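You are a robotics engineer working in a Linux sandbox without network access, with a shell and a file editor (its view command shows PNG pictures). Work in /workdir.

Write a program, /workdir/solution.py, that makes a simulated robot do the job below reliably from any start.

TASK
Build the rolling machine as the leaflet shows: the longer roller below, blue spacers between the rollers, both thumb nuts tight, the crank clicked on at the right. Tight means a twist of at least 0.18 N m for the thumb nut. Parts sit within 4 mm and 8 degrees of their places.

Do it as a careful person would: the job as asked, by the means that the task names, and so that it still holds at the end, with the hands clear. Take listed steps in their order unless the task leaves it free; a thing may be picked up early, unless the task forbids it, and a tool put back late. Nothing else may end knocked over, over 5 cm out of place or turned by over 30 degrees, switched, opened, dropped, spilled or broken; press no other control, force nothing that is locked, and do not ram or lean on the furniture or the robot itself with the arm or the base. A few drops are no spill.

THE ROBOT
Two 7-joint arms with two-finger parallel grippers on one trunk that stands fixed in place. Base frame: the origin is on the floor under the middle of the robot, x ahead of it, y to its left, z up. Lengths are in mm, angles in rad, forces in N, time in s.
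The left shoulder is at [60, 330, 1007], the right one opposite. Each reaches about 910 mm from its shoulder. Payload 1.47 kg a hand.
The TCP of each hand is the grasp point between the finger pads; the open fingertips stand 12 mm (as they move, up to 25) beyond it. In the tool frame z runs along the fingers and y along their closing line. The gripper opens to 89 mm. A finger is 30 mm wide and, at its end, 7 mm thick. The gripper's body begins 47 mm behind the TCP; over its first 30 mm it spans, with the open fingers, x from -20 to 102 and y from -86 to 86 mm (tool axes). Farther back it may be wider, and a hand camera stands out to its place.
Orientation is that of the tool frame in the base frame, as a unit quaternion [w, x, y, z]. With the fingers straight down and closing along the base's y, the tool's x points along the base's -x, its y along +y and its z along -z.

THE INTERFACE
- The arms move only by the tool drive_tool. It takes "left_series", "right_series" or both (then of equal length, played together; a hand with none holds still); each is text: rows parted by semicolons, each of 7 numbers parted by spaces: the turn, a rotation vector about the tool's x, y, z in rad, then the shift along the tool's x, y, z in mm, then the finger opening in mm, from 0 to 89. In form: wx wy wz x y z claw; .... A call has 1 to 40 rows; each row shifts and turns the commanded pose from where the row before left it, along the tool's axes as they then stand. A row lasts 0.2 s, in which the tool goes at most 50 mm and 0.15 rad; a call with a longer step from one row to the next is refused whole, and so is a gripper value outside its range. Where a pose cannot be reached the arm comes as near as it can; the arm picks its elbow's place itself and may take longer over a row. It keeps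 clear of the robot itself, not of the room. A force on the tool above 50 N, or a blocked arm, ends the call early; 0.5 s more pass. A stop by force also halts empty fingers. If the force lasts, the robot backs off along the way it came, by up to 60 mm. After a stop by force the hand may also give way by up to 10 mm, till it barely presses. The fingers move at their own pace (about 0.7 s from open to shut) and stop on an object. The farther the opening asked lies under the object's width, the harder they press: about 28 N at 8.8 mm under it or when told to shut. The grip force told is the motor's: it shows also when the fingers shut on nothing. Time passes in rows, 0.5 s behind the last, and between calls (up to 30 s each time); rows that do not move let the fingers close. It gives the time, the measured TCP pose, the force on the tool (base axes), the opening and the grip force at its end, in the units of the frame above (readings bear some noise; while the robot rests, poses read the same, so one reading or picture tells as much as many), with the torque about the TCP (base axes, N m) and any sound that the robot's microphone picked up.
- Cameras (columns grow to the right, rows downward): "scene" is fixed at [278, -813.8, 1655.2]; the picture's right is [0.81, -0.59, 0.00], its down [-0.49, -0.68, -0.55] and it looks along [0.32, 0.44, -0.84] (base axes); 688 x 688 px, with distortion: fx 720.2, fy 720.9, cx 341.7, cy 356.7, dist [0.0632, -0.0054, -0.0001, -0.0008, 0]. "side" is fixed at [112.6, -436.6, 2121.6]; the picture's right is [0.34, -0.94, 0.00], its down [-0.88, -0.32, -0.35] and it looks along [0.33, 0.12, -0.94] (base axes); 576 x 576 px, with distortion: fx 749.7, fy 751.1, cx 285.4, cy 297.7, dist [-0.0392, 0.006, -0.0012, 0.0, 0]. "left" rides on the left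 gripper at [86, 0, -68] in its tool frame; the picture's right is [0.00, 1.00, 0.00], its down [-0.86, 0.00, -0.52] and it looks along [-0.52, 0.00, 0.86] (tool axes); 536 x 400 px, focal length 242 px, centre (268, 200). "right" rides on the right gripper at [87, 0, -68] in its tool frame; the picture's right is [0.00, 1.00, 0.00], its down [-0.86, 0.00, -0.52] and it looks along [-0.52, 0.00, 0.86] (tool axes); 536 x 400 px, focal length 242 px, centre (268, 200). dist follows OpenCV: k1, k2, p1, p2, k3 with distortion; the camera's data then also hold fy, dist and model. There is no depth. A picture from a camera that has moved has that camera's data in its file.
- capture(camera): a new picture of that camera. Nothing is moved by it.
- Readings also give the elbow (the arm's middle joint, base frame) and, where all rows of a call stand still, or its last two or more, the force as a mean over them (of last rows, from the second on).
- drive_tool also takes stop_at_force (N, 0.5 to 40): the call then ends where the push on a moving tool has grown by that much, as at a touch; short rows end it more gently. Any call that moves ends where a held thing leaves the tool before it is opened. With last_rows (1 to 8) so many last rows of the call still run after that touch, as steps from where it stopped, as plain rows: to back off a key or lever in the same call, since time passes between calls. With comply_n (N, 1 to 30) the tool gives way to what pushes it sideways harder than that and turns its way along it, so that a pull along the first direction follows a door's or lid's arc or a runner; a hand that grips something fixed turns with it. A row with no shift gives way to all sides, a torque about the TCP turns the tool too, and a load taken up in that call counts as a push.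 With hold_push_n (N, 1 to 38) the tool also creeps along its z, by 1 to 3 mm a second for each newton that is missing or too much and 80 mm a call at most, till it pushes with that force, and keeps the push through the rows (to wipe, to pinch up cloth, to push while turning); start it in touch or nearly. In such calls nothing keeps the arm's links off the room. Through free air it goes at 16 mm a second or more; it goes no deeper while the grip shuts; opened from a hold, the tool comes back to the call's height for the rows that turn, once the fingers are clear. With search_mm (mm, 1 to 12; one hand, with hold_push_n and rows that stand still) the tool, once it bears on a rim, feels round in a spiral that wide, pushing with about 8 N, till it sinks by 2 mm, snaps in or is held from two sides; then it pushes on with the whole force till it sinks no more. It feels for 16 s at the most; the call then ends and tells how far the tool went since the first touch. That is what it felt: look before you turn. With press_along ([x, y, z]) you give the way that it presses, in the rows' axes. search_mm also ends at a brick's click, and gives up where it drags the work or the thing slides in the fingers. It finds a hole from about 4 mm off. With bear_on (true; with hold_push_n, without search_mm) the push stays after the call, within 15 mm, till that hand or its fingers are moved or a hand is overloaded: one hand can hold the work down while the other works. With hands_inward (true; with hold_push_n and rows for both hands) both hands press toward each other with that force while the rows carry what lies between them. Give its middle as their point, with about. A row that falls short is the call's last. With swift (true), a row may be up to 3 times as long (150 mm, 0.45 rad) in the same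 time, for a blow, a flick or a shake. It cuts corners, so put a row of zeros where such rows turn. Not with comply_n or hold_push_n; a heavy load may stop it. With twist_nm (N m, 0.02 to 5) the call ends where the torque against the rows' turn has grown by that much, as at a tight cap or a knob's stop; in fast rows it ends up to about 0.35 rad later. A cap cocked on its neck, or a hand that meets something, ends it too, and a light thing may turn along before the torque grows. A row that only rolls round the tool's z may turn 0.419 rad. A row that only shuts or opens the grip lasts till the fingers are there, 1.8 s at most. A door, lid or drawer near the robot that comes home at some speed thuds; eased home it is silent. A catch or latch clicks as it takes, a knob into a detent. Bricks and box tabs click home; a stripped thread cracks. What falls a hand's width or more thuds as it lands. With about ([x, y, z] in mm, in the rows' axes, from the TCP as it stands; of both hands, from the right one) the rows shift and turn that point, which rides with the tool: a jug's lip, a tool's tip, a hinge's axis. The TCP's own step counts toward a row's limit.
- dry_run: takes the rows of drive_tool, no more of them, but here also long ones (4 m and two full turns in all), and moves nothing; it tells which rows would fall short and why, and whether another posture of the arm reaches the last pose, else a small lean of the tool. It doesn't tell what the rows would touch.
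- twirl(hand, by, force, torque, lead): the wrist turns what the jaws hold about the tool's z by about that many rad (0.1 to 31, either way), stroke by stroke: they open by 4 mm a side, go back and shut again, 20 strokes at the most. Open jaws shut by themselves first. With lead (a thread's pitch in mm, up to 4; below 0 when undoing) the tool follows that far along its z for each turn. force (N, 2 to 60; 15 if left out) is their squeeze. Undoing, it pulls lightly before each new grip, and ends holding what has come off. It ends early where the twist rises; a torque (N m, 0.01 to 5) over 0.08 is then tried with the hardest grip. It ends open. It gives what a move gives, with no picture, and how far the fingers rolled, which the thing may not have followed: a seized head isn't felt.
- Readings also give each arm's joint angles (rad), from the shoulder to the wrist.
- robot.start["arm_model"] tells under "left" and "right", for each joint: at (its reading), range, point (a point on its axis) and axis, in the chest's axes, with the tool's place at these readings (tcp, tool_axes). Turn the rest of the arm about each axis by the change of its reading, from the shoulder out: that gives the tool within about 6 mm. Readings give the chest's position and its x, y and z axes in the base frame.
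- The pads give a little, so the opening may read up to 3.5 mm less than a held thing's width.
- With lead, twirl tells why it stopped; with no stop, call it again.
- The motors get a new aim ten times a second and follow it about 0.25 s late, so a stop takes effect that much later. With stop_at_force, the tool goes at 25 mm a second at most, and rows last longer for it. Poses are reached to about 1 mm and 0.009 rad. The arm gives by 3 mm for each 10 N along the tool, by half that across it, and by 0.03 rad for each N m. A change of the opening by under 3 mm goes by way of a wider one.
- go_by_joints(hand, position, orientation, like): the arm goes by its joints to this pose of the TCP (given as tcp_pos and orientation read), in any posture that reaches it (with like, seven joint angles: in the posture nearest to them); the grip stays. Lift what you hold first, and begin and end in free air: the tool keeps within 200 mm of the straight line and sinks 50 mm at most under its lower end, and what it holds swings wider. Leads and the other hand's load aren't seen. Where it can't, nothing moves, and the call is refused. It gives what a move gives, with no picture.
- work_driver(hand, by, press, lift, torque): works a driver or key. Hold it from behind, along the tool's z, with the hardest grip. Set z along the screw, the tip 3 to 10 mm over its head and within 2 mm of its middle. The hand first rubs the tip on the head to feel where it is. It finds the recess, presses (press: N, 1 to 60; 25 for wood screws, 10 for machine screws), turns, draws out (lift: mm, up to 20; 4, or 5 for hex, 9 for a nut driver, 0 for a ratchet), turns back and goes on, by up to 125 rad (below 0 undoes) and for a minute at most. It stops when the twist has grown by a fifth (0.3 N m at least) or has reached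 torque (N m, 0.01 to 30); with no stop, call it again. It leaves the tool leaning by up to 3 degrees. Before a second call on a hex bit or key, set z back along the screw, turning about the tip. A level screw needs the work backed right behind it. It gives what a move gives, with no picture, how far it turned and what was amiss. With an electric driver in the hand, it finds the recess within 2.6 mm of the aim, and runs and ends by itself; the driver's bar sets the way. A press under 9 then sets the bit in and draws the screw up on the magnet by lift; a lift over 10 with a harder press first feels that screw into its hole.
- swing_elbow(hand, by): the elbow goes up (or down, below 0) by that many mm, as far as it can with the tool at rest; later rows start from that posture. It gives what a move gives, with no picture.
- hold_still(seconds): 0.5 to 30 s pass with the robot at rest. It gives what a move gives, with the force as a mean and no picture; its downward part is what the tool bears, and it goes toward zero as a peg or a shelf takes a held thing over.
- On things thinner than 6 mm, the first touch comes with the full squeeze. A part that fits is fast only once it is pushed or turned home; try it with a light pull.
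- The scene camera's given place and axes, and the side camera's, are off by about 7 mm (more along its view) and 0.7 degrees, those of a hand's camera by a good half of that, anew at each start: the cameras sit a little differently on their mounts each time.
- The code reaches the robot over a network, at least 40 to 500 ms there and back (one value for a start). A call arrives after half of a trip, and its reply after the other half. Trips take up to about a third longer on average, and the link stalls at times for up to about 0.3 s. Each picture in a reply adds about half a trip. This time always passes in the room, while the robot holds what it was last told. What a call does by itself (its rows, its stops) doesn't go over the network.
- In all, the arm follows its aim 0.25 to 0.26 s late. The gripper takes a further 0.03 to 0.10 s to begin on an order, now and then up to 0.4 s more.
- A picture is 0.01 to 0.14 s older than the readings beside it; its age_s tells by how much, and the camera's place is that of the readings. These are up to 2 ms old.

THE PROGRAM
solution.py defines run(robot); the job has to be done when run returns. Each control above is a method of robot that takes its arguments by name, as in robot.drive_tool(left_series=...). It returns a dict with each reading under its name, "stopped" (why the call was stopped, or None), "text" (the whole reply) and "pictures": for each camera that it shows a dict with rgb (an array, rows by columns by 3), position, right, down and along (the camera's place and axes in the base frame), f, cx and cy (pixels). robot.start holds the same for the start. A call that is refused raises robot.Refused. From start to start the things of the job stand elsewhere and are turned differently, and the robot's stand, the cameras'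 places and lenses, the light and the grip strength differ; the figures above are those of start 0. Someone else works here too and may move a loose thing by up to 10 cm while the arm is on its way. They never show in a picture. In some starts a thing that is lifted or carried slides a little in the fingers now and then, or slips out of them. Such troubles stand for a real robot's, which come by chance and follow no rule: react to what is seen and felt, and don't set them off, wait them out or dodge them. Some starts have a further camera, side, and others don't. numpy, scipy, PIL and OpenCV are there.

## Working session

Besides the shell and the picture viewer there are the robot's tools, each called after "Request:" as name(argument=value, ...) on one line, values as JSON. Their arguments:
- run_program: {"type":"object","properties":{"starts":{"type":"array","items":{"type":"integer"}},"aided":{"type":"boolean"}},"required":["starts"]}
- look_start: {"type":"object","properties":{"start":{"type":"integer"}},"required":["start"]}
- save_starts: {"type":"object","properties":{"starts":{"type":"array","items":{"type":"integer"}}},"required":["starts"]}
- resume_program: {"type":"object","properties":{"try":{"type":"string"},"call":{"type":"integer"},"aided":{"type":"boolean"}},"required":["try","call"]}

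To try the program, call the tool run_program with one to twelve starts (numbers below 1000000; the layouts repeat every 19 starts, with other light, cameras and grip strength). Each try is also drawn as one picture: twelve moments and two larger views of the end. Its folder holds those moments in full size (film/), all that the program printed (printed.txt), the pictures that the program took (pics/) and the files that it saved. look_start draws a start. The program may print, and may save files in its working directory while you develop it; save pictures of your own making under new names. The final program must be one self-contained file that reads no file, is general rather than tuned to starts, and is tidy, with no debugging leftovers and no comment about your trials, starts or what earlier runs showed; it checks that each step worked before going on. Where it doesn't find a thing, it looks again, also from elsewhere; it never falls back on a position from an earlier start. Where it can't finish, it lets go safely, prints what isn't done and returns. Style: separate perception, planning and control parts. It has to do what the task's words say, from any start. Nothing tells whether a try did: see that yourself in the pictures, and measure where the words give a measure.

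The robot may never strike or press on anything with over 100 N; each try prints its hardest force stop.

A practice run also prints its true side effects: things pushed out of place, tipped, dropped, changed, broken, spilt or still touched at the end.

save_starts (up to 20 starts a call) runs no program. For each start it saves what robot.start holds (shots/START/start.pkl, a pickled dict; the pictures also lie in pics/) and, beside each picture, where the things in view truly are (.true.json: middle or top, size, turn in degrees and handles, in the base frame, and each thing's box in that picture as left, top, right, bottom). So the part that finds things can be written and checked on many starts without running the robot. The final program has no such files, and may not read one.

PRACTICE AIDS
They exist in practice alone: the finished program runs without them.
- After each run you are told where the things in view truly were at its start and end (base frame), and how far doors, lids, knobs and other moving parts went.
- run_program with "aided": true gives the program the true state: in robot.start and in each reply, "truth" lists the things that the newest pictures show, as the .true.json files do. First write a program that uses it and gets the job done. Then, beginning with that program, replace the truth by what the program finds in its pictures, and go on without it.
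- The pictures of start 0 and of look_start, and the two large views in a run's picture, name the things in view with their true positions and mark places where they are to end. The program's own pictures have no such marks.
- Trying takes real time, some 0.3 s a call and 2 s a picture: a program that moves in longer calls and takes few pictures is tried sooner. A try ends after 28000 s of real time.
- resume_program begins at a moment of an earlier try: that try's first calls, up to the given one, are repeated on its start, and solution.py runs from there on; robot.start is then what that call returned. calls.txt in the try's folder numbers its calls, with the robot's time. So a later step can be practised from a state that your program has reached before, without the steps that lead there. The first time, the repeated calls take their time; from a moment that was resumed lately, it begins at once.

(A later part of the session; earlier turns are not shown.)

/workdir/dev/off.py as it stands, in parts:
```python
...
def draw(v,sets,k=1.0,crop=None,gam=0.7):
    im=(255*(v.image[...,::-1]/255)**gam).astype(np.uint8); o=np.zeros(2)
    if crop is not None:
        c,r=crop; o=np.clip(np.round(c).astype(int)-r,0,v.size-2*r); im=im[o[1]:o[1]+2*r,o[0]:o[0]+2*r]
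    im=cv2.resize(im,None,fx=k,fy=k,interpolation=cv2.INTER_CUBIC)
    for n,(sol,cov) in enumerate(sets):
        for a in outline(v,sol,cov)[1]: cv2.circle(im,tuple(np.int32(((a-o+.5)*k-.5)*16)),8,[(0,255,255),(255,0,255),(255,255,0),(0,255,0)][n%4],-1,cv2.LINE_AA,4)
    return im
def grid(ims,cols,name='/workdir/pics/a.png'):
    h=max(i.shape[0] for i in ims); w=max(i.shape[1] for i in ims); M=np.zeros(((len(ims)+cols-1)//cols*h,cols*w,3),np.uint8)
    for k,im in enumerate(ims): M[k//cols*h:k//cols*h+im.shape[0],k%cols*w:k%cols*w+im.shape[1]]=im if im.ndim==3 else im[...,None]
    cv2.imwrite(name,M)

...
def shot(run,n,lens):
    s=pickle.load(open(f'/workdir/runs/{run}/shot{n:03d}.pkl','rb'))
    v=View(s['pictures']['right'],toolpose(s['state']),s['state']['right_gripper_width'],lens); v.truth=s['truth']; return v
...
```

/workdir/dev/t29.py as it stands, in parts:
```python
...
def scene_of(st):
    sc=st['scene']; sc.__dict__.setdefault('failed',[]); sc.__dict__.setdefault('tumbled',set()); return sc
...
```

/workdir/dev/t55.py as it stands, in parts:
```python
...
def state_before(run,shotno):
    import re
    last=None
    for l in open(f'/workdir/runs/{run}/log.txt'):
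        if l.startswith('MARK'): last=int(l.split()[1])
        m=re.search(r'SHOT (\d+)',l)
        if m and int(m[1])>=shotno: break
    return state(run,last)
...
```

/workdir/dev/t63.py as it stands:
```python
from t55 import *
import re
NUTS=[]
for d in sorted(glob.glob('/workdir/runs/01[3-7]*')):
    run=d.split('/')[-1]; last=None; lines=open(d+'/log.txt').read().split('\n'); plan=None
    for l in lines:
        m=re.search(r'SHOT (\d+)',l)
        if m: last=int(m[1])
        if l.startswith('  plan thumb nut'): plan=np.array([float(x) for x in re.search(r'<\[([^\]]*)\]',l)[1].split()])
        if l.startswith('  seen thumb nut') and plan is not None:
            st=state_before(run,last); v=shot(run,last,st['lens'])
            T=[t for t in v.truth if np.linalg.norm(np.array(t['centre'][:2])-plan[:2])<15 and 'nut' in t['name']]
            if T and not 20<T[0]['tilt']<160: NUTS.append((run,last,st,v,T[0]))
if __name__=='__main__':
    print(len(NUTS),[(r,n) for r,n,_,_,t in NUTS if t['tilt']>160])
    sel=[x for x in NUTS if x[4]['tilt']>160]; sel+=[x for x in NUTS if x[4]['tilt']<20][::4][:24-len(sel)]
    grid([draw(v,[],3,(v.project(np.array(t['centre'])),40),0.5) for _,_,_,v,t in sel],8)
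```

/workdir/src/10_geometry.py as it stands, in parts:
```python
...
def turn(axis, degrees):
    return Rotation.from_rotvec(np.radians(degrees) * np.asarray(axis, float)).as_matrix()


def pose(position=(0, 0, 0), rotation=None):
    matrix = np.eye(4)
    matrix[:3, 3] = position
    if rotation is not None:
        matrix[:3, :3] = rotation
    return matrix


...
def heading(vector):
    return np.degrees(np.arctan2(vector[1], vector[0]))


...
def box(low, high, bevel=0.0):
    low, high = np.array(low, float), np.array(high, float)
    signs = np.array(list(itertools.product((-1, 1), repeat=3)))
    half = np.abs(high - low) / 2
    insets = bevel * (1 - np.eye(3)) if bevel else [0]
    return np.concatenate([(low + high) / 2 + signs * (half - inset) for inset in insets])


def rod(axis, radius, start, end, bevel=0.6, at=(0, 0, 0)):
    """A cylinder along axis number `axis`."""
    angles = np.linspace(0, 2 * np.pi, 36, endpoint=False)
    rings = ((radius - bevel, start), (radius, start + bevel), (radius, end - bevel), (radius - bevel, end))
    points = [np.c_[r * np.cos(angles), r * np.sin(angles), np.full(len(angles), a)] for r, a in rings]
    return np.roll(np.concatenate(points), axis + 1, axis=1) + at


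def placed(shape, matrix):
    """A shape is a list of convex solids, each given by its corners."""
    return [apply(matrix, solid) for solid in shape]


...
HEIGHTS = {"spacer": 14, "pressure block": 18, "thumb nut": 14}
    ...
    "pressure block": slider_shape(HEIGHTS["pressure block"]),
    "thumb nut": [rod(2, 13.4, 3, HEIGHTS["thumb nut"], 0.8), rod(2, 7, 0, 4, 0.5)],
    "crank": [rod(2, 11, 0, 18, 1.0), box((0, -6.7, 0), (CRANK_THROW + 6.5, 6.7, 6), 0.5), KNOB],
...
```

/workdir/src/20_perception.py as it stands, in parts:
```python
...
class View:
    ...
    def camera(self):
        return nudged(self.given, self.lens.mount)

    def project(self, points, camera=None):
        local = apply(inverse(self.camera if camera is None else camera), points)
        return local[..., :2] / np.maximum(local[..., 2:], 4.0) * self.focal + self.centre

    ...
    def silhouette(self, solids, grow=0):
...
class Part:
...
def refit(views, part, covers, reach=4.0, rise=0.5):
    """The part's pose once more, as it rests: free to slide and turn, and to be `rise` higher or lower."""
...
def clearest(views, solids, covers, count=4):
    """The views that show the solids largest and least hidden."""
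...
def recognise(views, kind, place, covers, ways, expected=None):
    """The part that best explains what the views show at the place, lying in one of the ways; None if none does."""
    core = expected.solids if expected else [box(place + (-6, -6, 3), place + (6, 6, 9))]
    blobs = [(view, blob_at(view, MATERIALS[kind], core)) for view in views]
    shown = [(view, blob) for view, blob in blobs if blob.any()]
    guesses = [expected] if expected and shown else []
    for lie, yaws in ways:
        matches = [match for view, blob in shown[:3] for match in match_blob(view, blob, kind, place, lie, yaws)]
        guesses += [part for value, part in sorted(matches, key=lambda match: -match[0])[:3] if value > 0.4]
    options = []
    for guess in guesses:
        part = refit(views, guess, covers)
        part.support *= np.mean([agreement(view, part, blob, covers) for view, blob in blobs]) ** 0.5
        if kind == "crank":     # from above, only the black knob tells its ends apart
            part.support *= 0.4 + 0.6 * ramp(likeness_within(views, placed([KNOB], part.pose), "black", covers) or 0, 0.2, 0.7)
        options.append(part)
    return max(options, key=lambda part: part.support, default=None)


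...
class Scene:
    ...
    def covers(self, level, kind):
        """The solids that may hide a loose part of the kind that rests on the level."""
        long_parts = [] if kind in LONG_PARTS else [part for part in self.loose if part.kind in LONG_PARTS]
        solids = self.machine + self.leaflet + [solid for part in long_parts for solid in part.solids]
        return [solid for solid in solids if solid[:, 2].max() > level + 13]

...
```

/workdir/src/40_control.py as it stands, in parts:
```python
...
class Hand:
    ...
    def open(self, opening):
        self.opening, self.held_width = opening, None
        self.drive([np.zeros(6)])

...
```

View /workdir/pics/a.png

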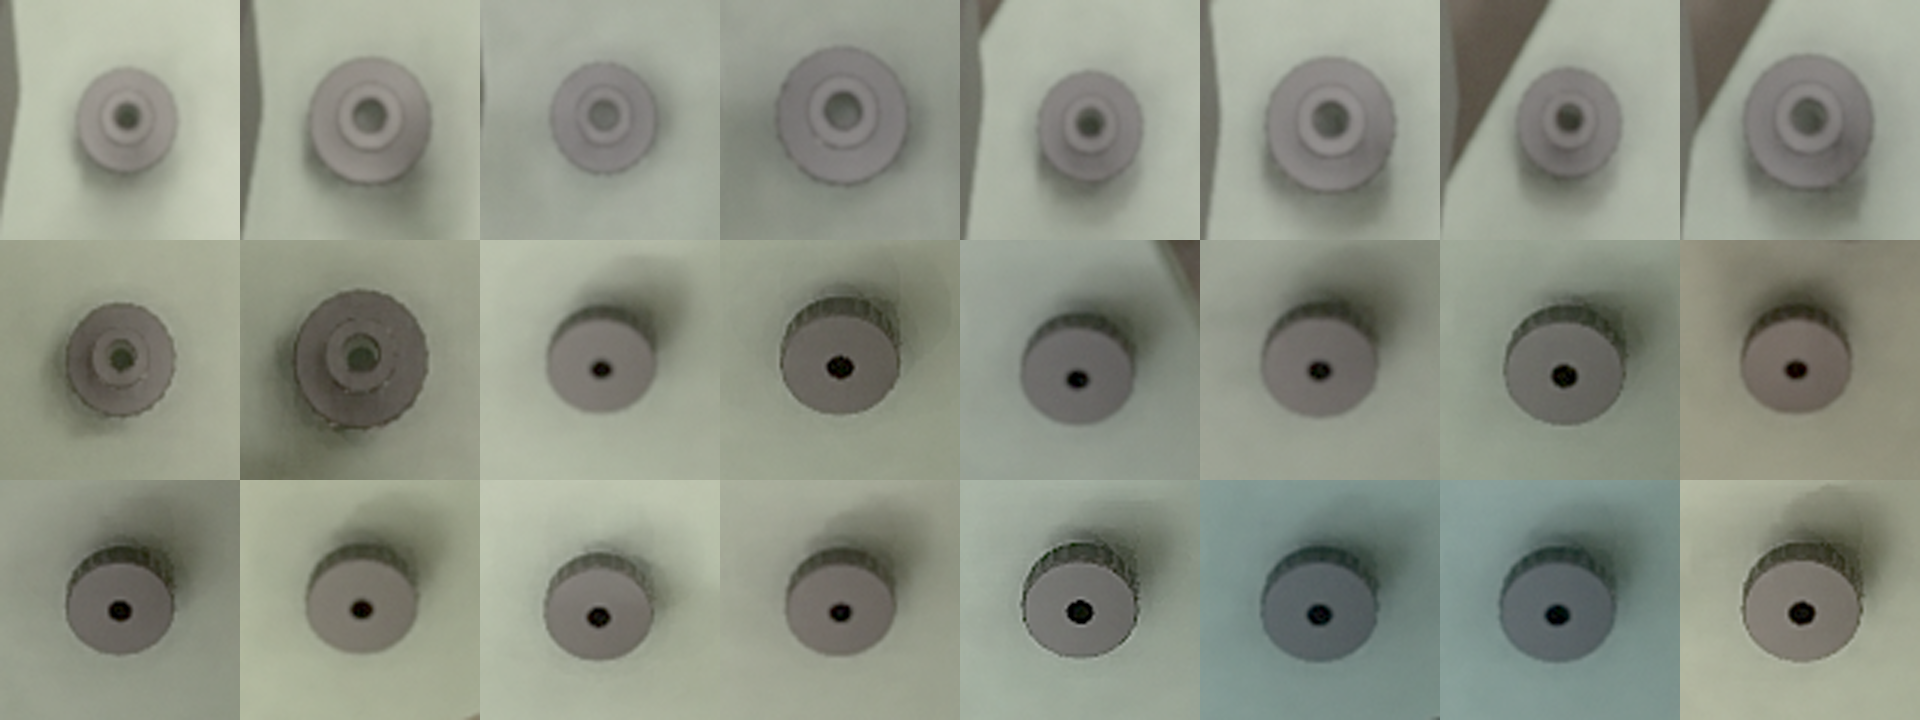

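```bash
cd /workdir && python3 - <<'E'
import re
p='src/10_geometry.py'; s=open(p).read()
s=s.replace('[rod(2, 13.4, 3, HEIGHTS["thumb nut"], 0.8), rod(2, 7, 0, 4, 0.5)]','[rod(2, 13.7, 4, HEIGHTS["thumb nut"], 0.8), rod(2, 7, 0, 5, 0.5)]')
open(p,'w').write(s)
p='src/20_perception.py'; s=open(p).read()
s=s.replace('''        part = refit(views, guess, covers)
        part.support *= np.mean''','''        part = refit(views, guess, covers, rise=0.15)
        part.support *= np.mean''')
open(p,'w').write(s)
E
cd dev; cat > t64.py <<'E'
from t63 import *
def stat(v,p):
    face=placed([rod(2,11,13.9,14,0)],p.pose); hole=placed([rod(2,5,13.9,14,0)],p.pose)
    m=v.silhouette(face)&~v.silhouette(hole)&~v.silhouette(v.hand,2)
    l=v.image[m,1]; return np.percentile(l,7)/np.median(l)
R=[]
for run,n,st,v,t in NUTS:
    if t['tilt']<20:
        sc=scene_of(st); c=np.array(t['centre']); p=refit([v],Part('thumb nut',pose(c-(0,0,7))),[])
        R.append((round(stat(v,p),2),run,n,round(p.support,2)))
R.sort(); print(R[:8],np.median([r[0] for r in R]),np.percentile([r[3] for r in R],[0,10,50]))
ims=[]
for run,ns,c in (('016_start2',range(45,70),(316,-458,747)),('017_start1',range(110,124),(371,-499,747)),('017_start1',range(74,88),(389,-463,747)),('017_start1',range(37,68),(628,-477,747)),('017_start12',range(37,68),(380,-498,747))):
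    st=state_before(run,ns[0]); V=[shot(run,n,st['lens']) for n in ns]; c=np.array(c,float); sc=scene_of(st); out=[]
    for v in clearest(V,[box(c-15,c+15)],sc.covers(c[2]-7,'thumb nut'),12):
        d=v.camera[:3,3]-c; el=np.degrees(np.arcsin(d[2]/np.linalg.norm(d)))
        p=refit([v],Part('thumb nut',pose(c-(0,0,7))),[]); out.append('%d:%.2f'%(el,stat(v,p)))
        if el<62 and len(ims)<24: ims.append(draw(v,[],6,(v.project(c),20),.5))
    print(run,*out)
grid(ims,8)
E
python3 t64.py
```

```text
[(np.float32(0.61), '014_start23', 48, np.float64(0.71)), (np.float32(0.61), '017_start4', 36, np.float64(0.77)), (np.float32(0.65), '016_start5', 111, np.float64(0.96)), (np.float32(0.68), '016_start5', 87, np.float64(0.98)), (np.float32(0.68), '016_start9', 63, np.float64(0.98)), (np.float32(0.68), '016_start9', 64, np.float64(0.91)), (np.float32(0.68), '017_start1', 64, np.float64(0.76)), (np.float32(0.77), '017_start12', 36, np.float64(0.64))] 0.88 [0.45 0.62 0.7 ]
016_start2 53:0.83 50:0.83 73:0.90 71:0.87 31:0.71 41:0.37 64:0.83 59:0.80 56:0.67
017_start1 51:0.81 63:0.75 66:0.81 48:0.81 50:0.66 52:0.70 41:0.64
017_start1 54:0.70 61:0.86 68:0.82 63:0.76 52:0.88 47:0.77 53:0.65 50:0.68 39:0.78 36:0.72
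017_start1 72:0.68 61:0.48 53:0.53 46:0.49 88:0.77 76:0.76 56:0.58 54:0.60 84:0.86 78:0.80 78:0.83 63:0.87
017_start12 45:0.18 51:0.30 29:0.18 29:0.16 51:0.36 25:0.32 25:0.28 57:0.68 56:0.81 72:0.74 44:0.35 32:0.64
```

View /workdir/pics/a.png

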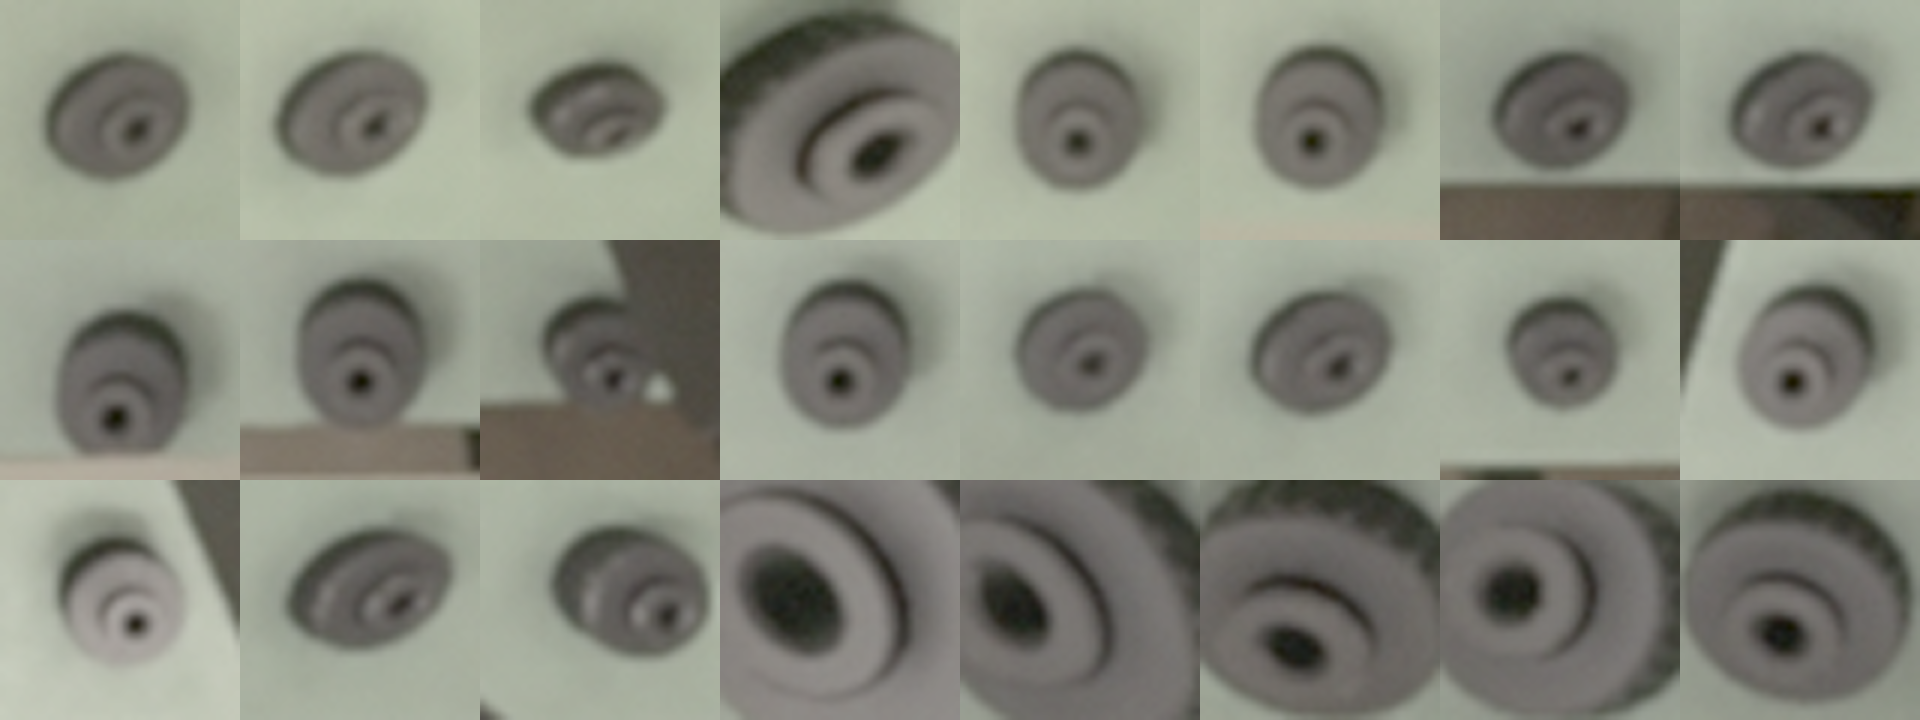

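```bash
cd /workdir/dev; python3 - <<'E'
s=open('t64.py').read()
a=s.index('def stat'); b=s.index('R=[]')
s=s[:a]+'''def stat(view,nut):
    top=nut.foot+14*Z
    facing=heading(view.camera[:3,3]-top)
    rays=np.array([turn(Z,facing+a)@X for a in range(-30,31,10)])
    pixels=view.project(top+np.arange(4.5,11.6,0.5)[:,None,None]*rays).astype(np.float32)
    light=cv2.remap(view.image[...,1],pixels[...,0],pixels[...,1],cv2.INTER_LINEAR).mean(axis=1)+5
    banks=np.minimum(np.maximum.accumulate(light),np.maximum.accumulate(light[::-1])[::-1])
    return float((light/banks).min())
'''+s[b:]
open('t64.py','w').write(s.replace("'%d:%.2f'%(el,stat(v,p))","'%d@%d:%.2f'%(el,np.linalg.norm(d),stat(v,p))"))
E
python3 t64.py
```

```text
[(0.95, '014_start21', 45, np.float64(0.7)), (0.95, '017_start4', 36, np.float64(0.77)), (0.96, '015_start25', 47, np.float64(0.76)), (0.96, '015_start34', 53, np.float64(0.81)), (0.97, '014_start17', 44, np.float64(0.73)), (0.97, '014_start22', 44, np.float64(0.73)), (0.97, '014_start23', 43, np.float64(0.73)), (0.97, '015_start25', 46, np.float64(0.82))] 0.99 [0.45 0.62 0.7 ]
016_start2 53@378:0.82 50@405:0.82 73@326:0.86 71@326:0.84 31@482:0.86 41@259:0.56 64@359:0.83 59@364:0.76 56@365:0.73
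017_start1 51@381:0.82 63@333:0.81 66@332:0.86 48@407:0.80 50@384:0.71 52@382:0.72 41@486:0.70
017_start1 54@373:0.73 61@349:0.82 68@327:0.85 63@344:0.81 52@381:0.83 47@446:0.82 53@385:0.74 50@413:0.74 39@469:0.75 36@498:0.74
017_start1 72@126:0.31 61@148:0.23 53@203:0.39 46@165:0.43 88@160:0.82 76@164:0.52 56@195:0.39 54@196:0.53 84@201:0.80 78@224:0.72 78@225:0.74 63@272:0.74
017_start12 45@166:0.40 51@202:0.24 29@257:1.00 29@257:1.00 51@282:0.26 25@299:1.00 25@299:0.90 57@348:0.50 56@353:0.60 72@312:0.69 44@229:0.43 32@452:0.79
```

```bash
cd /workdir; for r in runs/01[3-7]*; do grep -B1 -A0 -E "go_by_joints" $r/log.txt | grep -v "^--" | tail -n +3 | sed -E 's/F \[[^]]*\] M \[[^]]*\]//; s/\{.*\}//' | awk -v r=$r '{$1=$1; print substr(r,6), substr($0,1,260)}'; done | head -120
```

```text
013_start10 #30 drive_tool 8 t 56.30 (459.50 -450.20 1068.50) F (0.00 0.00 -0.70) M (-0.02 0.00 -0.01) w 88.80 0.10 q [-1.3 -0.8 0.7 2.3 0.8 1.2 -0.9]
013_start10 #31 go_by_joints 1 t 60.00 (459.30 -450.30 1070.70) F (-0.50 -0.60 0.40) M (-0.01 0.01 0.00) w 88.80 0.00 q [ 0.5 -0.7 -0.6 2.4 -0.4 0.9 0. ]
013_start16 #114 drive_tool 8 t 218.00 (412.60 -350.40 1067.30) F (-0.40 -0.10 0.10) M (0.01 0.04 -0.02) w 88.80 0.10 q [-1.2 -1.2 0.7 2.5 0.9 1.4 -0.8]
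013_start16 #115 go_by_joints 1 t 221.40 (411.40 -349.60 1070.10) F (-0.40 -0.50 0.00) M (0.00 -0.01 -0.02) w 88.80 0.00 q [ 0.5 -0.9 -0.4 2.5 -0.4 1. 0.3]
013_start17 #246 drive_tool 8 t 439.70 (510.90 -400.10 1071.00) F (0.70 -0.20 -0.10) M (-0.03 0.03 -0.01) w 89.10 0.00 q [-1.7 -1.1 0.9 2.2 1.2 1.4 -1. ]
013_start17 #247 go_by_joints 1 t 443.10 (511.20 -400.40 1070.20) F (0.10 -0.30 0.00) M (0.01 0.00 0.02) w 89.10 0.00 q [ 0.5 -0.5 -0.6 2.3 -0.3 0.8 0.1]
013_start17 #437 drive_tool 6 t 1208.90 (512.10 -399.80 1069.80) F (0.50 -0.40 0.00) M (0.03 0.02 -0.01) w 40.80 0.00 q [ 1.9 1. -2.2 2.5 1. 0.7 -0.3]
013_start17 #438 go_by_joints 1 t 1214.30 (511.60 -400.70 1070.20) F (0.30 -0.80 -0.60) M (0.00 -0.02 0.04) w 40.80 0.10 q [-0.4 -0.6 0.3 2.6 -0.3 0.4 0.7]
013_start17 #446 drive_tool 7 t 1240.70 (511.60 -400.40 1070.70) F (0.00 -0.70 -0.30) M (0.00 -0.01 -0.03) w 38.20 0.10 q [-2.5 -0.9 1.4 1.4 -2.1 -1.6 2.8]
013_start17 #447 go_by_joints 1 t 1245.70 (511.10 -400.50 1069.90) F (-0.40 0.10 -0.40) M (0.00 0.02 -0.03) w 38.20 0.10 q [-0.3 -0.1 0.1 1.8 0. 1.4 0.3]
013_start17 #513 drive_tool 6 t 1449.50 (510.00 -403.90 1072.50) F (0.00 -0.80 -1.00) M (-0.01 -0.01 -0.01) w 39.70 0.00 q [-0.2 -0.5 0.1 2.6 -0.5 0.4 0.8]
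013_start17 #514 go_by_joints 1 t 1450.70 (511.60 -399.90 1070.90) F (-0.50 1.20 0.00) M (-0.03 0.05 -0.02) w 39.70 0.00 q [-0.4 -0.6 0.3 2.6 -0.4 0.4 0.7]
013_start17 #522 drive_tool 7 t 1476.60 (512.30 -399.00 1070.50) F (0.20 0.50 0.40) M (0.01 -0.01 -0.01) w 37.60 0.20 q [-2.5 -0.9 1.4 1.4 -2.1 -1.6 2.8]
013_start17 #523 go_by_joints 1 t 1481.80 (511.90 -400.50 1070.50) F (0.20 -0.30 0.20) M (0.06 0.04 0.00) w 37.60 0.20 q [-0.3 -0.1 0.1 1.8 0. 1.4 0.3]
013_start17 #595 drive_tool 6 t 1719.90 (510.20 -399.80 1071.80) F (0.10 0.10 -0.10) M (0.03 0.02 0.00) w 39.60 0.00 q [-0.2 -0.5 0.1 2.6 -0.5 0.4 0.8]
013_start17 #596 go_by_joints 1 t 1721.00 (511.00 -400.60 1070.50) F (0.20 -1.00 0.30) M (-0.01 -0.01 0.00) w 39.30 0.00 q [-0.3 -0.5 0.2 2.6 -0.4 0.4 0.7]
013_start17 #604 drive_tool 7 t 1752.10 (512.90 -398.90 1068.70) F (0.30 0.00 -0.30) M (0.01 0.01 0.00) w 38.20 0.00 q [-2.5 -0.9 1.4 1.4 -2.1 -1.7 2.8]
013_start17 #605 go_by_joints 1 t 1756.90 (511.20 -400.20 1070.30) F (0.30 0.50 0.00) M (0.02 0.01 0.04) w 38.20 0.10 q [-0.4 -0.1 0.2 1.8 0. 1.4 0.3]
013_start17 #643 drive_tool 6 t 1873.90 (509.70 -398.90 1071.10) F (-0.20 -0.50 -0.10) M (0.00 0.00 -0.02) w 40.00 0.10 q [-0.2 -0.5 0.1 2.6 -0.5 0.4 0.8]
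013_start17 #644 go_by_joints 1 t 1875.00 (511.50 -400.90 1070.20) F (0.60 0.80 -0.20) M (-0.01 0.06 -0.02) w 40.00 0.10 q [-0.3 -0.5 0.2 2.6 -0.4 0.4 0.7]
013_start17 #652 drive_tool 7 t 1901.40 (511.00 -399.60 1070.80) F (0.10 0.60 0.50) M (0.01 0.03 -0.02) w 38.00 0.10 q [-2.4 -0.9 1.4 1.4 -2.2 -1.6 2.8]
013_start17 #653 go_by_joints 1 t 1906.00 (511.10 -400.50 1069.60) F (0.20 0.10 0.00) M (-0.03 -0.05 0.02) w 38.00 0.00 q [-0.3 -0.1 0.1 1.8 0. 1.4 0.3]
014_start17 #320 drive_tool 8 t 882.30 (509.10 -401.50 1071.30) F (-0.30 0.20 0.20) M (-0.01 0.08 -0.01) w 89.00 0.00 q [-1.5 -0.8 0.9 2.2 1. 1.2 -0.9]
014_start17 #321 go_by_joints 1 t 885.50 (511.00 -400.50 1070.70) F (-0.90 0.20 -0.40) M (0.01 0.00 0.02) w 89.00 0.00 q [ 0.5 -0.5 -0.6 2.3 -0.3 0.9 0.1]
014_start19 #222 drive_tool 8 t 389.80 (509.70 -398.30 1071.30) F (-0.10 0.40 -0.80) M (-0.03 0.02 -0.03) w 89.00 0.00 q [-1.5 -0.8 0.9 2.2 1. 1.2 -0.8]
014_start19 #223 go_by_joints 1 t 392.70 (509.40 -398.40 1069.80) F (-0.80 0.20 -0.70) M (0.01 -0.04 0.01) w 89.00 0.10 q [ 0.5 -0.5 -0.6 2.3 -0.3 0.8 0.1]
014_start20 #338 drive_tool 8 t 857.10 (510.90 -402.20 1069.00) F (-0.20 0.00 0.30) M (-0.04 -0.01 0.00) w 88.00 0.10 q [-1.6 -1. 1. 2.2 1.1 1.4 -0.9]
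014_start20 #339 go_by_joints 1 t 860.20 (511.00 -400.40 1069.60) F (0.40 -0.40 0.50) M (-0.02 0.03 -0.01) w 88.00 0.00 q [ 0.5 -0.5 -0.6 2.3 -0.3 0.8 0.1]
014_start21 #331 drive_tool 6 t 950.30 (410.20 -351.00 1070.40) F (-0.30 0.20 0.10) M (0.00 0.02 -0.01) w 39.40 0.00 q [ 0.5 -0.6 -0.1 2.4 2.4 -0.8 -2.2]
014_start21 #332 go_by_joints 1 t 953.90 (409.20 -350.80 1070.50) F (0.20 0.00 0.00) M (0.02 0.00 -0.02) w 39.40 0.00 q [-0.2 -1.1 0.2 2.9 0.1 0.6 0.1]
014_start22 #312 drive_tool 6 t 924.60 (460.00 -401.00 1069.30) F (0.20 0.00 -0.90) M (0.01 -0.02 0.05) w 39.60 0.00 q [-1.6 -0.9 0.8 2.3 -2.1 -0.9 2.5]
014_start22 #313 go_by_joints 1 t 928.00 (460.80 -401.40 1069.70) F (0.40 -0.10 0.40) M (-0.02 -0.01 0.01) w 39.60 0.00 q [-0.3 -0.8 0.2 2.7 -0.3 0.5 0.6]
014_start24 #100 drive_tool 8 t 226.00 (512.90 -400.40 1067.90) F (0.50 0.00 0.00) M (0.03 0.03 0.01) w 89.00 0.00 q [-1.5 -0.8 0.9 2.2 1. 1.2 -0.9]
014_start24 #101 go_by_joints 1 t 229.20 (511.80 -400.40 1069.60) F (0.00 0.10 -0.50) M (0.04 0.01 -0.01) w 89.00 0.00 q [ 0.5 -0.5 -0.6 2.3 -0.3 0.8 0.1]
015_start28 #193 drive_tool 5 t 352.80 (460.20 -349.50 1071.20) F (0.10 -0.20 -0.20) M (0.01 -0.01 -0.01) w 39.80 0.10 q [-0.8 -0.8 0.3 2.6 1.3 1. -1.6]
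015_start28 #194 go_by_joints 1 t 356.20 (460.10 -349.00 1069.50) F (0.40 -0.40 0.70) M (-0.01 0.02 -0.01) w 39.80 0.10 q [ 0.6 -1.1 -0.9 2.7 -0.4 0.4 -0.5]
015_start28 #249 drive_tool 5 t 516.00 (460.30 -350.30 1068.60) F (-0.20 0.10 0.20) M (0.06 0.02 0.02) w 39.20 0.00 q [-0.2 -0.7 -0.1 2.7 1. 0.8 -1.5]
015_start28 #250 go_by_joints 1 t 519.00 (459.80 -348.50 1069.50) F (0.40 -0.10 -0.70) M (0.00 0.00 0.00) w 39.20 0.10 q [ 0.6 -1. -0.8 2.7 -0.2 0.4 -0.6]
015_start30 #220 drive_tool 8 t 387.80 (410.20 -398.60 1067.60) F (0.00 -0.50 0.10) M (0.01 -0.05 -0.01) w 88.40 0.00 q [-1.3 -1.1 0.7 2.5 0.9 1.4 -1. ]
015_start30 #221 go_by_joints 1 t 391.40 (409.10 -399.70 1070.00) F (0.50 -0.20 0.00) M (0.00 -0.03 0.01) w 88.40 0.10 q [ 0.4 -0.9 -0.5 2.5 -0.5 1. 0.2]
015_start31 #44 drive_tool 8 t 96.80 (460.80 -398.40 1070.50) F (-0.60 -0.70 -0.60) M (-0.02 0.01 0.00) w 88.80 0.10 q [-1.4 -1. 0.8 2.3 0.9 1.3 -0.9]
015_start31 #45 go_by_joints 1 t 100.30 (460.50 -399.60 1070.90) F (0.60 0.70 -0.30) M (-0.01 0.01 -0.01) w 88.80 0.10 q [ 0.5 -0.7 -0.5 2.4 -0.4 0.9 0.1]
015_start31 #211 drive_tool 8 t 379.00 (462.20 -400.40 1067.50) F (-0.30 0.30 0.00) M (0.04 0.02 -0.01) w 74.10 0.10 q [ 1.5 -0.9 -1. 1.9 -0.8 1.7 -1.1]
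015_start31 #212 go_by_joints 1 t 381.50 (461.40 -399.60 1070.50) F (1.20 0.10 0.30) M (0.00 0.02 0.00) w 74.10 0.10 q [-0.2 -0.2 -0. 2. -0. 1.4 -1.7]
015_start31 #340 drive_tool 5 t 883.60 (461.70 -399.90 1070.70) F (-0.40 -0.30 0.20) M (0.00 -0.01 -0.02) w 39.60 0.00 q [-0.9 -0.9 0.6 2.7 1. 0.6 -0.6]
015_start31 #341 go_by_joints 1 t 887.20 (460.90 -400.00 1070.10) F (-0.50 -0.50 -0.40) M (0.01 0.01 0.02) w 39.60 0.30 q [ 1.6 -1. -0.8 2.4 1.7 -1.4 -1.8]
015_start32 #136 drive_tool 8 t 294.40 (459.00 -350.50 1069.40) F (0.00 0.70 0.90) M (0.03 -0.03 0.01) w 29.80 0.10 q [-1.4 -0.7 1. 2. 0.6 1.6 -0.6]
015_start32 #137 go_by_joints 1 t 297.00 (460.20 -349.50 1069.70) F (0.50 -0.40 0.10) M (0.01 -0.03 -0.02) w 29.80 0.00 q [-0.1 -0.3 0. 2. 0. 1.4 -0.1]
015_start33 #155 drive_tool 6 t 293.10 (510.70 -401.10 1071.30) F (-0.70 -1.00 0.50) M (0.01 0.01 0.02) w 29.60 0.20 q [-1.9 -0.7 1.2 1.8 0.7 1.6 0. ]
015_start33 #156 go_by_joints 1 t 295.90 (509.60 -400.80 1070.50) F (-0.30 0.80 -0.10) M (-0.03 0.01 -0.02) w 30.00 0.10 q [-0.1 -0.1 -0. 1.8 -0. 1.4 0.6]
015_start33 #470 drive_tool 8 t 1241.60 (507.30 -398.90 1073.50) F (-0.10 0.90 -0.40) M (-0.02 0.04 0.01) w 88.60 0.00 q [-1.5 -0.9 0.9 2.2 1. 1.3 -0.9]
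015_start33 #471 go_by_joints 1 t 1244.80 (509.50 -400.40 1069.70) F (-0.50 1.20 0.20) M (0.00 0.01 0.02) w 88.60 0.00 q [ 0.5 -0.5 -0.6 2.3 -0.3 0.8 0.1]
015_start34 #259 drive_tool 7 t 650.20 (507.10 -351.10 1069.90) F (0.00 0.30 -0.70) M (-0.01 0.06 -0.01) w 43.60 0.10 q [-1.8 -0.8 1.2 1.8 0.7 1.7 0.4]
015_start34 #260 go_by_joints 1 t 653.10 (509.20 -349.90 1069.70) F (-0.80 0.50 0.00) M (-0.05 -0.03 -0.02) w 43.60 0.10 q [-0.1 -0.1 0. 1.9 0. 1.4 1. ]
016_start2 #22 drive_tool 4 t 41.40 (411.30 -349.10 1073.00) F (0.30 -0.70 0.80) M (-0.02 0.02 0.01) w 89.10 0.10 q [-2.4 1.1 2.6 2.6 -0.8 1.1 0.6]
016_start2 #23 go_by_joints 1 t 45.50 (410.40 -348.90 1070.00) F (-0.60 0.50 1.10) M (-0.02 -0.03 -0.02) w 89.10 0.20 q [-0.2 -0.9 0.1 2.6 0.2 0.9 -0.2]
016_start2 #358 drive_tool 5 t 671.70 (411.50 -348.20 1070.70) F (0.20 0.00 -0.80) M (0.01 0.00 -0.01) w 20.50 20.20 q [-0.9 -1.3 0.7 2.7 0.9 1. -0.3]
016_start2 #359 go_by_joints 1 t 673.50 (411.00 -349.00 1070.20) F (-0.20 -0.30 -0.10) M (0.00 0.01 -0.01) w 20.50 19.60 q [-0.3 -1. 0.3 2.7 -0. 0.7 0.4]
016_start2 #370 drive_tool 5 t 707.90 (411.60 -348.60 1071.00) F (0.10 0.50 -0.10) M (-0.01 -0.01 -0.02) w 29.60 0.00 q [-0.2 -0.3 0.7 2.3 2.2 -1. -1.3]
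016_start2 #371 go_by_joints 1 t 711.20 (410.70 -349.70 1070.90) F (-0.20 0.40 0.00) M (-0.02 0.02 -0.03) w 29.60 0.10 q [-0.6 -1.2 0.8 2.8 0.1 0.7 0.8]
016_start2 #377 drive_tool 5 t 728.20 (412.50 -349.90 1073.00) F (-0.70 -0.10 0.20) M (0.00 -0.01 0.01) w 29.60 0.00 q [-1.7 -0.6 0.7 2.5 -1.8 -1.4 1.2]
016_start2 #378 go_by_joints 1 t 733.50 (410.80 -349.50 1070.50) F (-0.60 -0.20 -0.40) M (0.02 0.01 0.01) w 29.60 0.00 q [-0.7 -0. 0.2 2. 0.7 1.9 -2.3]
016_start2 #571 drive_tool 5 t 1197.00 (411.20 -348.70 1069.90) F (0.20 -0.80 -1.10) M (0.04 0.02 0.00) w 43.50 0.10 q [-0.3 0.1 -0.2 1.8 0.6 2.1 -2.5]
016_start2 #572 go_by_joints 1 t 1198.00 (411.00 -348.70 1070.60) F (-0.50 -0.50 0.60) M (0.05 -0.01 0.01) w 43.50 0.10 q [-0.3 0.1 -0.2 1.8 0.6 2.1 -2.5]
016_start5 #147 drive_tool 7 t 294.10 (510.40 -399.90 1071.90) F (-0.20 -0.20 -0.20) M (-0.01 0.01 0.02) w 30.20 0.00 q [-2.2 0.2 2.2 1.8 -0.1 1.4 -2.6]
016_start5 #148 go_by_joints 1 t 298.80 (508.90 -401.10 1070.20) F (-0.50 -0.50 0.00) M (0.02 -0.02 0.03) w 30.20 0.00 q [ 0.2 -0.1 -0.3 1.8 -0. 1.4 -2.7]
016_start5 #297 drive_tool 5 t 634.50 (509.50 -400.50 1068.50) F (-0.90 -0.20 -0.10) M (-0.03 0.02 -0.02) w 30.00 0.10 q [-2. 0.3 2. 1.8 -0.2 1.4 -0.1]
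016_start5 #298 go_by_joints 1 t 637.60 (509.20 -401.70 1070.50) F (0.70 0.00 -0.10) M (0.04 -0.04 -0.02) w 30.00 0.00 q [-0.2 -0.1 0. 1.8 0. 1.4 -0.3]
016_start5 #565 drive_tool 7 t 1430.60 (508.20 -400.80 1069.60) F (0.20 -0.80 0.00) M (0.02 -0.02 -0.03) w 88.80 0.00 q [-1.3 -0.4 1.2 1.9 -0.1 1.3 1.4]
016_start5 #566 go_by_joints 1 t 1433.10 (508.90 -400.40 1070.10) F (0.00 0.10 -0.10) M (0.01 0.00 0.02) w 88.80 0.00 q [-0.1 -0.1 0.1 1.9 -0.4 1.4 1.7]
016_start9 #303 drive_tool 9 t 533.80 (462.40 -350.70 1070.60) F (0.00 -0.40 -0.60) M (0.04 0.00 -0.01) w 73.60 0.10 q [ 1.5 -0.8 -1. 2. -0.7 1.7 -1.1]
016_start9 #304 go_by_joints 1 t 536.20 (459.40 -349.40 1069.80) F (-0.10 0.10 0.90) M (0.01 0.01 0.01) w 73.60 0.00 q [-0. -0.3 -0. 2. -0. 1.4 -1.7]
016_start9 #385 drive_tool 6 t 874.50 (459.10 -349.50 1070.10) F (0.20 0.40 -0.30) M (0.00 -0.02 -0.03) w 88.30 0.10 q [-2.6 0.8 2.6 2.5 -0.5 0.9 0.4]
016_start9 #386 go_by_joints 1 t 879.20 (460.20 -349.50 1070.80) F (-0.60 -0.70 0.00) M (0.02 0.03 0.00) w 88.30 0.00 q [-0.2 -0.7 0.1 2.5 0.2 0.8 -0.2]
016_start9 #478 drive_tool 5 t 1084.80 (459.00 -348.80 1068.90) F (0.10 0.10 0.10) M (0.01 0.03 -0.01) w 33.20 0.10 q [ 2.4 0.6 -2.2 2.3 2.7 -0.6 -2. ]
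016_start9 #479 go_by_joints 1 t 1090.10 (459.70 -349.70 1070.30) F (0.30 0.30 -0.10) M (0.00 0.04 0.01) w 33.20 0.10 q [-0.8 -1.1 0.9 2.7 0.6 0.5 0.2]
017_start1 #245 drive_tool 5 t 496.00 (511.90 -399.70 1069.70) F (0.60 -0.60 0.00) M (-0.01 -0.03 0.00) w 88.20 0.00 q [-2. -0.9 1.2 1.7 0.9 1.8 0.7]
017_start1 #246 go_by_joints 1 t 499.30 (512.00 -399.40 1070.10) F (-0.30 0.10 -0.10) M (-0.03 0.01 0.01) w 88.20 0.00 q [-0.1 -0.1 -0.1 1.8 0.1 1.4 1.4]
017_start1 #337 drive_tool 5 t 815.70 (512.50 -399.30 1071.70) F (-0.50 0.30 0.50) M (-0.02 0.06 0.02) w 42.90 0.10 q [-0.4 -0.6 0.4 2.6 1.2 0.3 -1.1]
017_start1 #338 go_by_joints 1 t 818.00 (511.00 -399.60 1069.70) F (0.10 -0.60 -0.40) M (0.02 0.00 -0.01) w 42.90 0.00 q [ 0.1 -0.6 -0.3 2.7 0.1 0. -0.3]
017_start1 #371 drive_tool 5 t 889.10 (510.30 -401.00 1069.90) F (-0.10 -0.40 1.00) M (0.03 0.03 0.01) w 43.30 0.00 q [ 0.6 -0.8 -0.9 2.6 -1.1 0.3 0.5]
017_start1 #372 go_by_joints 1 t 893.00 (511.10 -400.00 1070.10) F (0.50 -1.30 -0.50) M (0.00 0.02 -0.04) w 43.30 0.10 q [-0.9 -0.7 0.6 2.6 1.4 0.6 -1.3]
017_start1 #387 drive_tool 5 t 923.90 (511.10 -399.30 1069.90) F (0.30 -0.40 0.20) M (-0.02 0.00 -0.01) w 27.50 27.60 q [-1. 0.6 1.2 1.2 2.9 -1.4 -1. ]
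017_start1 #388 go_by_joints REFUSED it found no way there; nothing moved
017_start1 #391 drive_tool 5 t 930.90 (510.40 -400.80 1070.30) F (-0.60 -1.10 0.30) M (0.02 0.01 0.02) w 27.50 28.10 q [-1. 0.6 1.2 1.2 2.8 -1.4 -1. ]
017_start1 #392 go_by_joints REFUSED it found no way there; nothing moved
017_start1 #397 drive_tool 4 t 941.90 (511.80 -401.30 1070.10) F (-0.30 0.10 -0.30) M (0.01 0.02 0.01) w 88.80 0.10 q [-0.4 0.6 0.8 1.2 2.3 -1.7 -1.2]
017_start1 #398 go_by_joints 1 t 948.30 (510.90 -400.20 1070.00) F (0.00 -0.50 -0.70) M (0.01 0.01 -0.02) w 88.80 0.10 q [-0.2 -0.1 0.3 1.9 -0.4 1.4 1.7]
017_start1 #415 drive_tool 4 t 1014.40 (496.90 -406.90 1053.50) F (0.20 -0.80 0.80) M (-0.02 -0.06 0.01) w 43.20 0.00 q [-0.1 1. -0.2 0.4 -0.1 2.7 2.8]
017_start1 #416 go_by_joints REFUSED it found no way there; nothing moved
017_start1 #560 drive_tool 5 t 1342.30 (509.50 -401.30 1070.80) F (1.00 -0.10 0.50) M (-0.01 -0.01 -0.01) w 26.70 27.80 q [-1. 0.6 1.1 1.2 2.9 -1.4 -1.1]
017_start1 #561 go_by_joints REFUSED it found no way there; nothing moved
017_start1 #564 drive_tool 5 t 1349.20 (511.10 -399.20 1069.70) F (0.00 -0.10 0.40) M (-0.02 0.02 0.03) w 26.70 27.80 q [-1. 0.6 1.2 1.2 2.9 -1.4 -1. ]
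017_start1 #565 go_by_joints REFUSED it found no way there; nothing moved
017_start1 #570 drive_tool 5 t 1359.80 (510.60 -396.90 1070.40) F (-0.10 -0.50 0.00) M (0.00 0.01 0.02) w 88.60 0.10 q [-0.4 0.5 0.7 1.2 2.4 -1.6 -1.2]
017_start1 #571 go_by_joints 1 t 1365.60 (510.70 -400.20 1070.60) F (0.70 -0.50 -0.70) M (0.02 -0.03 0.01) w 88.60 0.00 q [-0.3 -0.1 0.3 1.9 -0.4 1.4 1.7]
017_start1 #588 drive_tool 5 t 1431.20 (496.00 -410.10 1054.30) F (0.20 -0.60 0.10) M (0.01 -0.01 -0.02) w 43.20 0.10 q [-0.1 1. 0. 0.4 -0.2 2.7 2.9]
017_start1 #589 go_by_joints REFUSED it found no way there; nothing moved
017_start1 #749 drive_tool 5 t 1796.10 (510.50 -398.80 1069.90) F (0.00 0.20 0.20) M (0.02 -0.01 -0.01) w 43.10 0.10 q [-1.4 -0.8 0.9 2.3 -2.2 -0.6 2.7]
017_start1 #750 go_by_joints 1 t 1799.50 (511.60 -399.40 1070.00) F (-0.40 0.10 0.20) M (0.02 0.02 0.02) w 43.10 0.10 q [-0.7 -0.7 0.6 2.7 -0.3 0.1 0.7]
017_start1 #765 drive_tool 6 t 1826.00 (512.00 -399.70 1069.40) F (0.70 -0.20 0.00) M (-0.02 0.03 -0.01) w 27.10 27.60 q [-2.9 -0.6 2.2 1. -2.7 -1.7 2.8]
017_start1 #766 go_by_joints REFUSED it found no way there; nothing moved
017_start1 #769 drive_tool 1 t 1829.90 (509.80 -398.60 1069.80) F (-0.30 0.60 0.50) M (0.00 0.03 0.02) w 27.10 27.60 q [-3.1 -0.6 2.7 1. -2.9 -1.7 2.9]
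017_start1 #770 go_by_joints REFUSED it found no way there; nothing moved
017_start1 #775 drive_tool 4 t 1838.70 (510.40 -398.70 1070.40) F (0.30 0.60 0.20) M (0.02 -0.01 0.00) w 20.30 0.10 q [-2.7 -0.6 2. 1.2 -2.5 -1.6 2.7]
017_start1 #776 go_by_joints 1 t 1844.30 (511.10 -399.40 1070.10) F (-0.60 0.10 0.50) M (-0.02 -0.03 0.02) w 20.30 0.00 q [-0.2 -0.2 -0. 2. 0. 1.2 0. ]
017_start1 #882 drive_tool 5 t 2096.50 (510.40 -398.80 1070.60) F (-0.60 0.30 0.50) M (0.02 -0.02 0.04) w 88.40 0.00 q [ 1.9 0.8 -2.2 2.3 0.5 0.9 0.3]
017_start1 #883 go_by_joints 1 t 2100.80 (511.20 -399.60 1070.50) F (-0.50 1.20 0.70) M (0.00 0.00 -0.01) w 88.40 0.10 q [-0.1 -0.4 0.1 2.3 -0.4 0.9 1. ]
017_start12 #180 drive_tool 6 t 320.30 (458.80 -402.90 1070.10) F (-0.50 0.50 -0.70) M (0.04 0.02 0.03) w 43.30 0.20 q [-1.7 -0.8 1. 2. 0.6 1.6 -0.2]
017_start12 #181 go_by_joints 1 t 322.90 (459.60 -401.00 1070.00) F (-0.40 -0.30 -0.40) M (-0.03 0.01 -0.05) w 43.30 0.00 q [-0.2 -0.2 0. 2. 0. 1.4 0.3]
017_start12 #276 drive_tool 5 t 498.40 (459.20 -404.60 1068.60) F (0.30 0.50 -0.60) M (0.04 -0.05 0.06) w 29.70 0.10 q [-0.3 -0.5 0.3 2.4 2.6 -0.4 -2.3]
017_start12 #277 go_by_joints 1 t 503.10 (459.50 -401.10 1070.10) F (-0.50 -0.20 0.60) M (-0.01 0.00 0.02) w 29.70 0.10 q [-0.1 -0.8 -0.1 2.8 -0.8 0.2 0.8]
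017_start12 #410 drive_tool 5 t 734.70 (460.50 -400.50 1073.30) F (-0.40 -0.50 0.10) M (0.00 0.01 -0.02) w 88.90 0.10 q [ 1.9 1. -2.3 2.4 0.6 1. 0.1]
017_start12 #411 go_by_joints 1 t 738.70 (459.50 -400.10 1070.00) F (-1.00 0.90 0.00) M (-0.03 -0.03 -0.02) w 88.90 0.10 q [ 0.1 -0.6 -0.1 2.4 -0.5 1. 1. ]
017_start12 #474 drive_tool 7 t 1039.80 (458.50 -400.40 1069.80) F (0.30 0.00 0.10) M (-0.05 0.02 -0.01) w 89.00 0.10 q [-2.1 0.4 2.4 2. -0.7 1.6 2. ]
017_start12 #475 go_by_joints 1 t 1043.20 (459.60 -400.70 1070.60) F (0.30 -0.30 -0.30) M (0.02 0.01 0.00) w 89.00 0.10 q [-0. -0.3 0.1 2.1 -0.4 1.4 1.7]
017_start12 #588 drive_tool 6 t 1296.70 (460.60 -400.30 1072.00) F (0.70 -0.80 0.10) M (0.01 -0.02 0.06) w 18.00 26.20 q [-1.3 0.6 1.5 1.5 2.8 -1.4 -1. ]
017_start12 #589 go_by_joints REFUSED it found no way there; nothing moved
017_start12 #592 drive_tool 6 t 1303.40 (462.40 -400.30 1069.60) F (-0.80 -0.70 -0.10) M (-0.03 -0.01 0.00) w 18.00 26.40 q [-1.3 0.6 1.5 1.5 2.8 -1.4 -1. ]
017_start12 #593 go_by_joints REFUSED it found no way there; nothing moved
```

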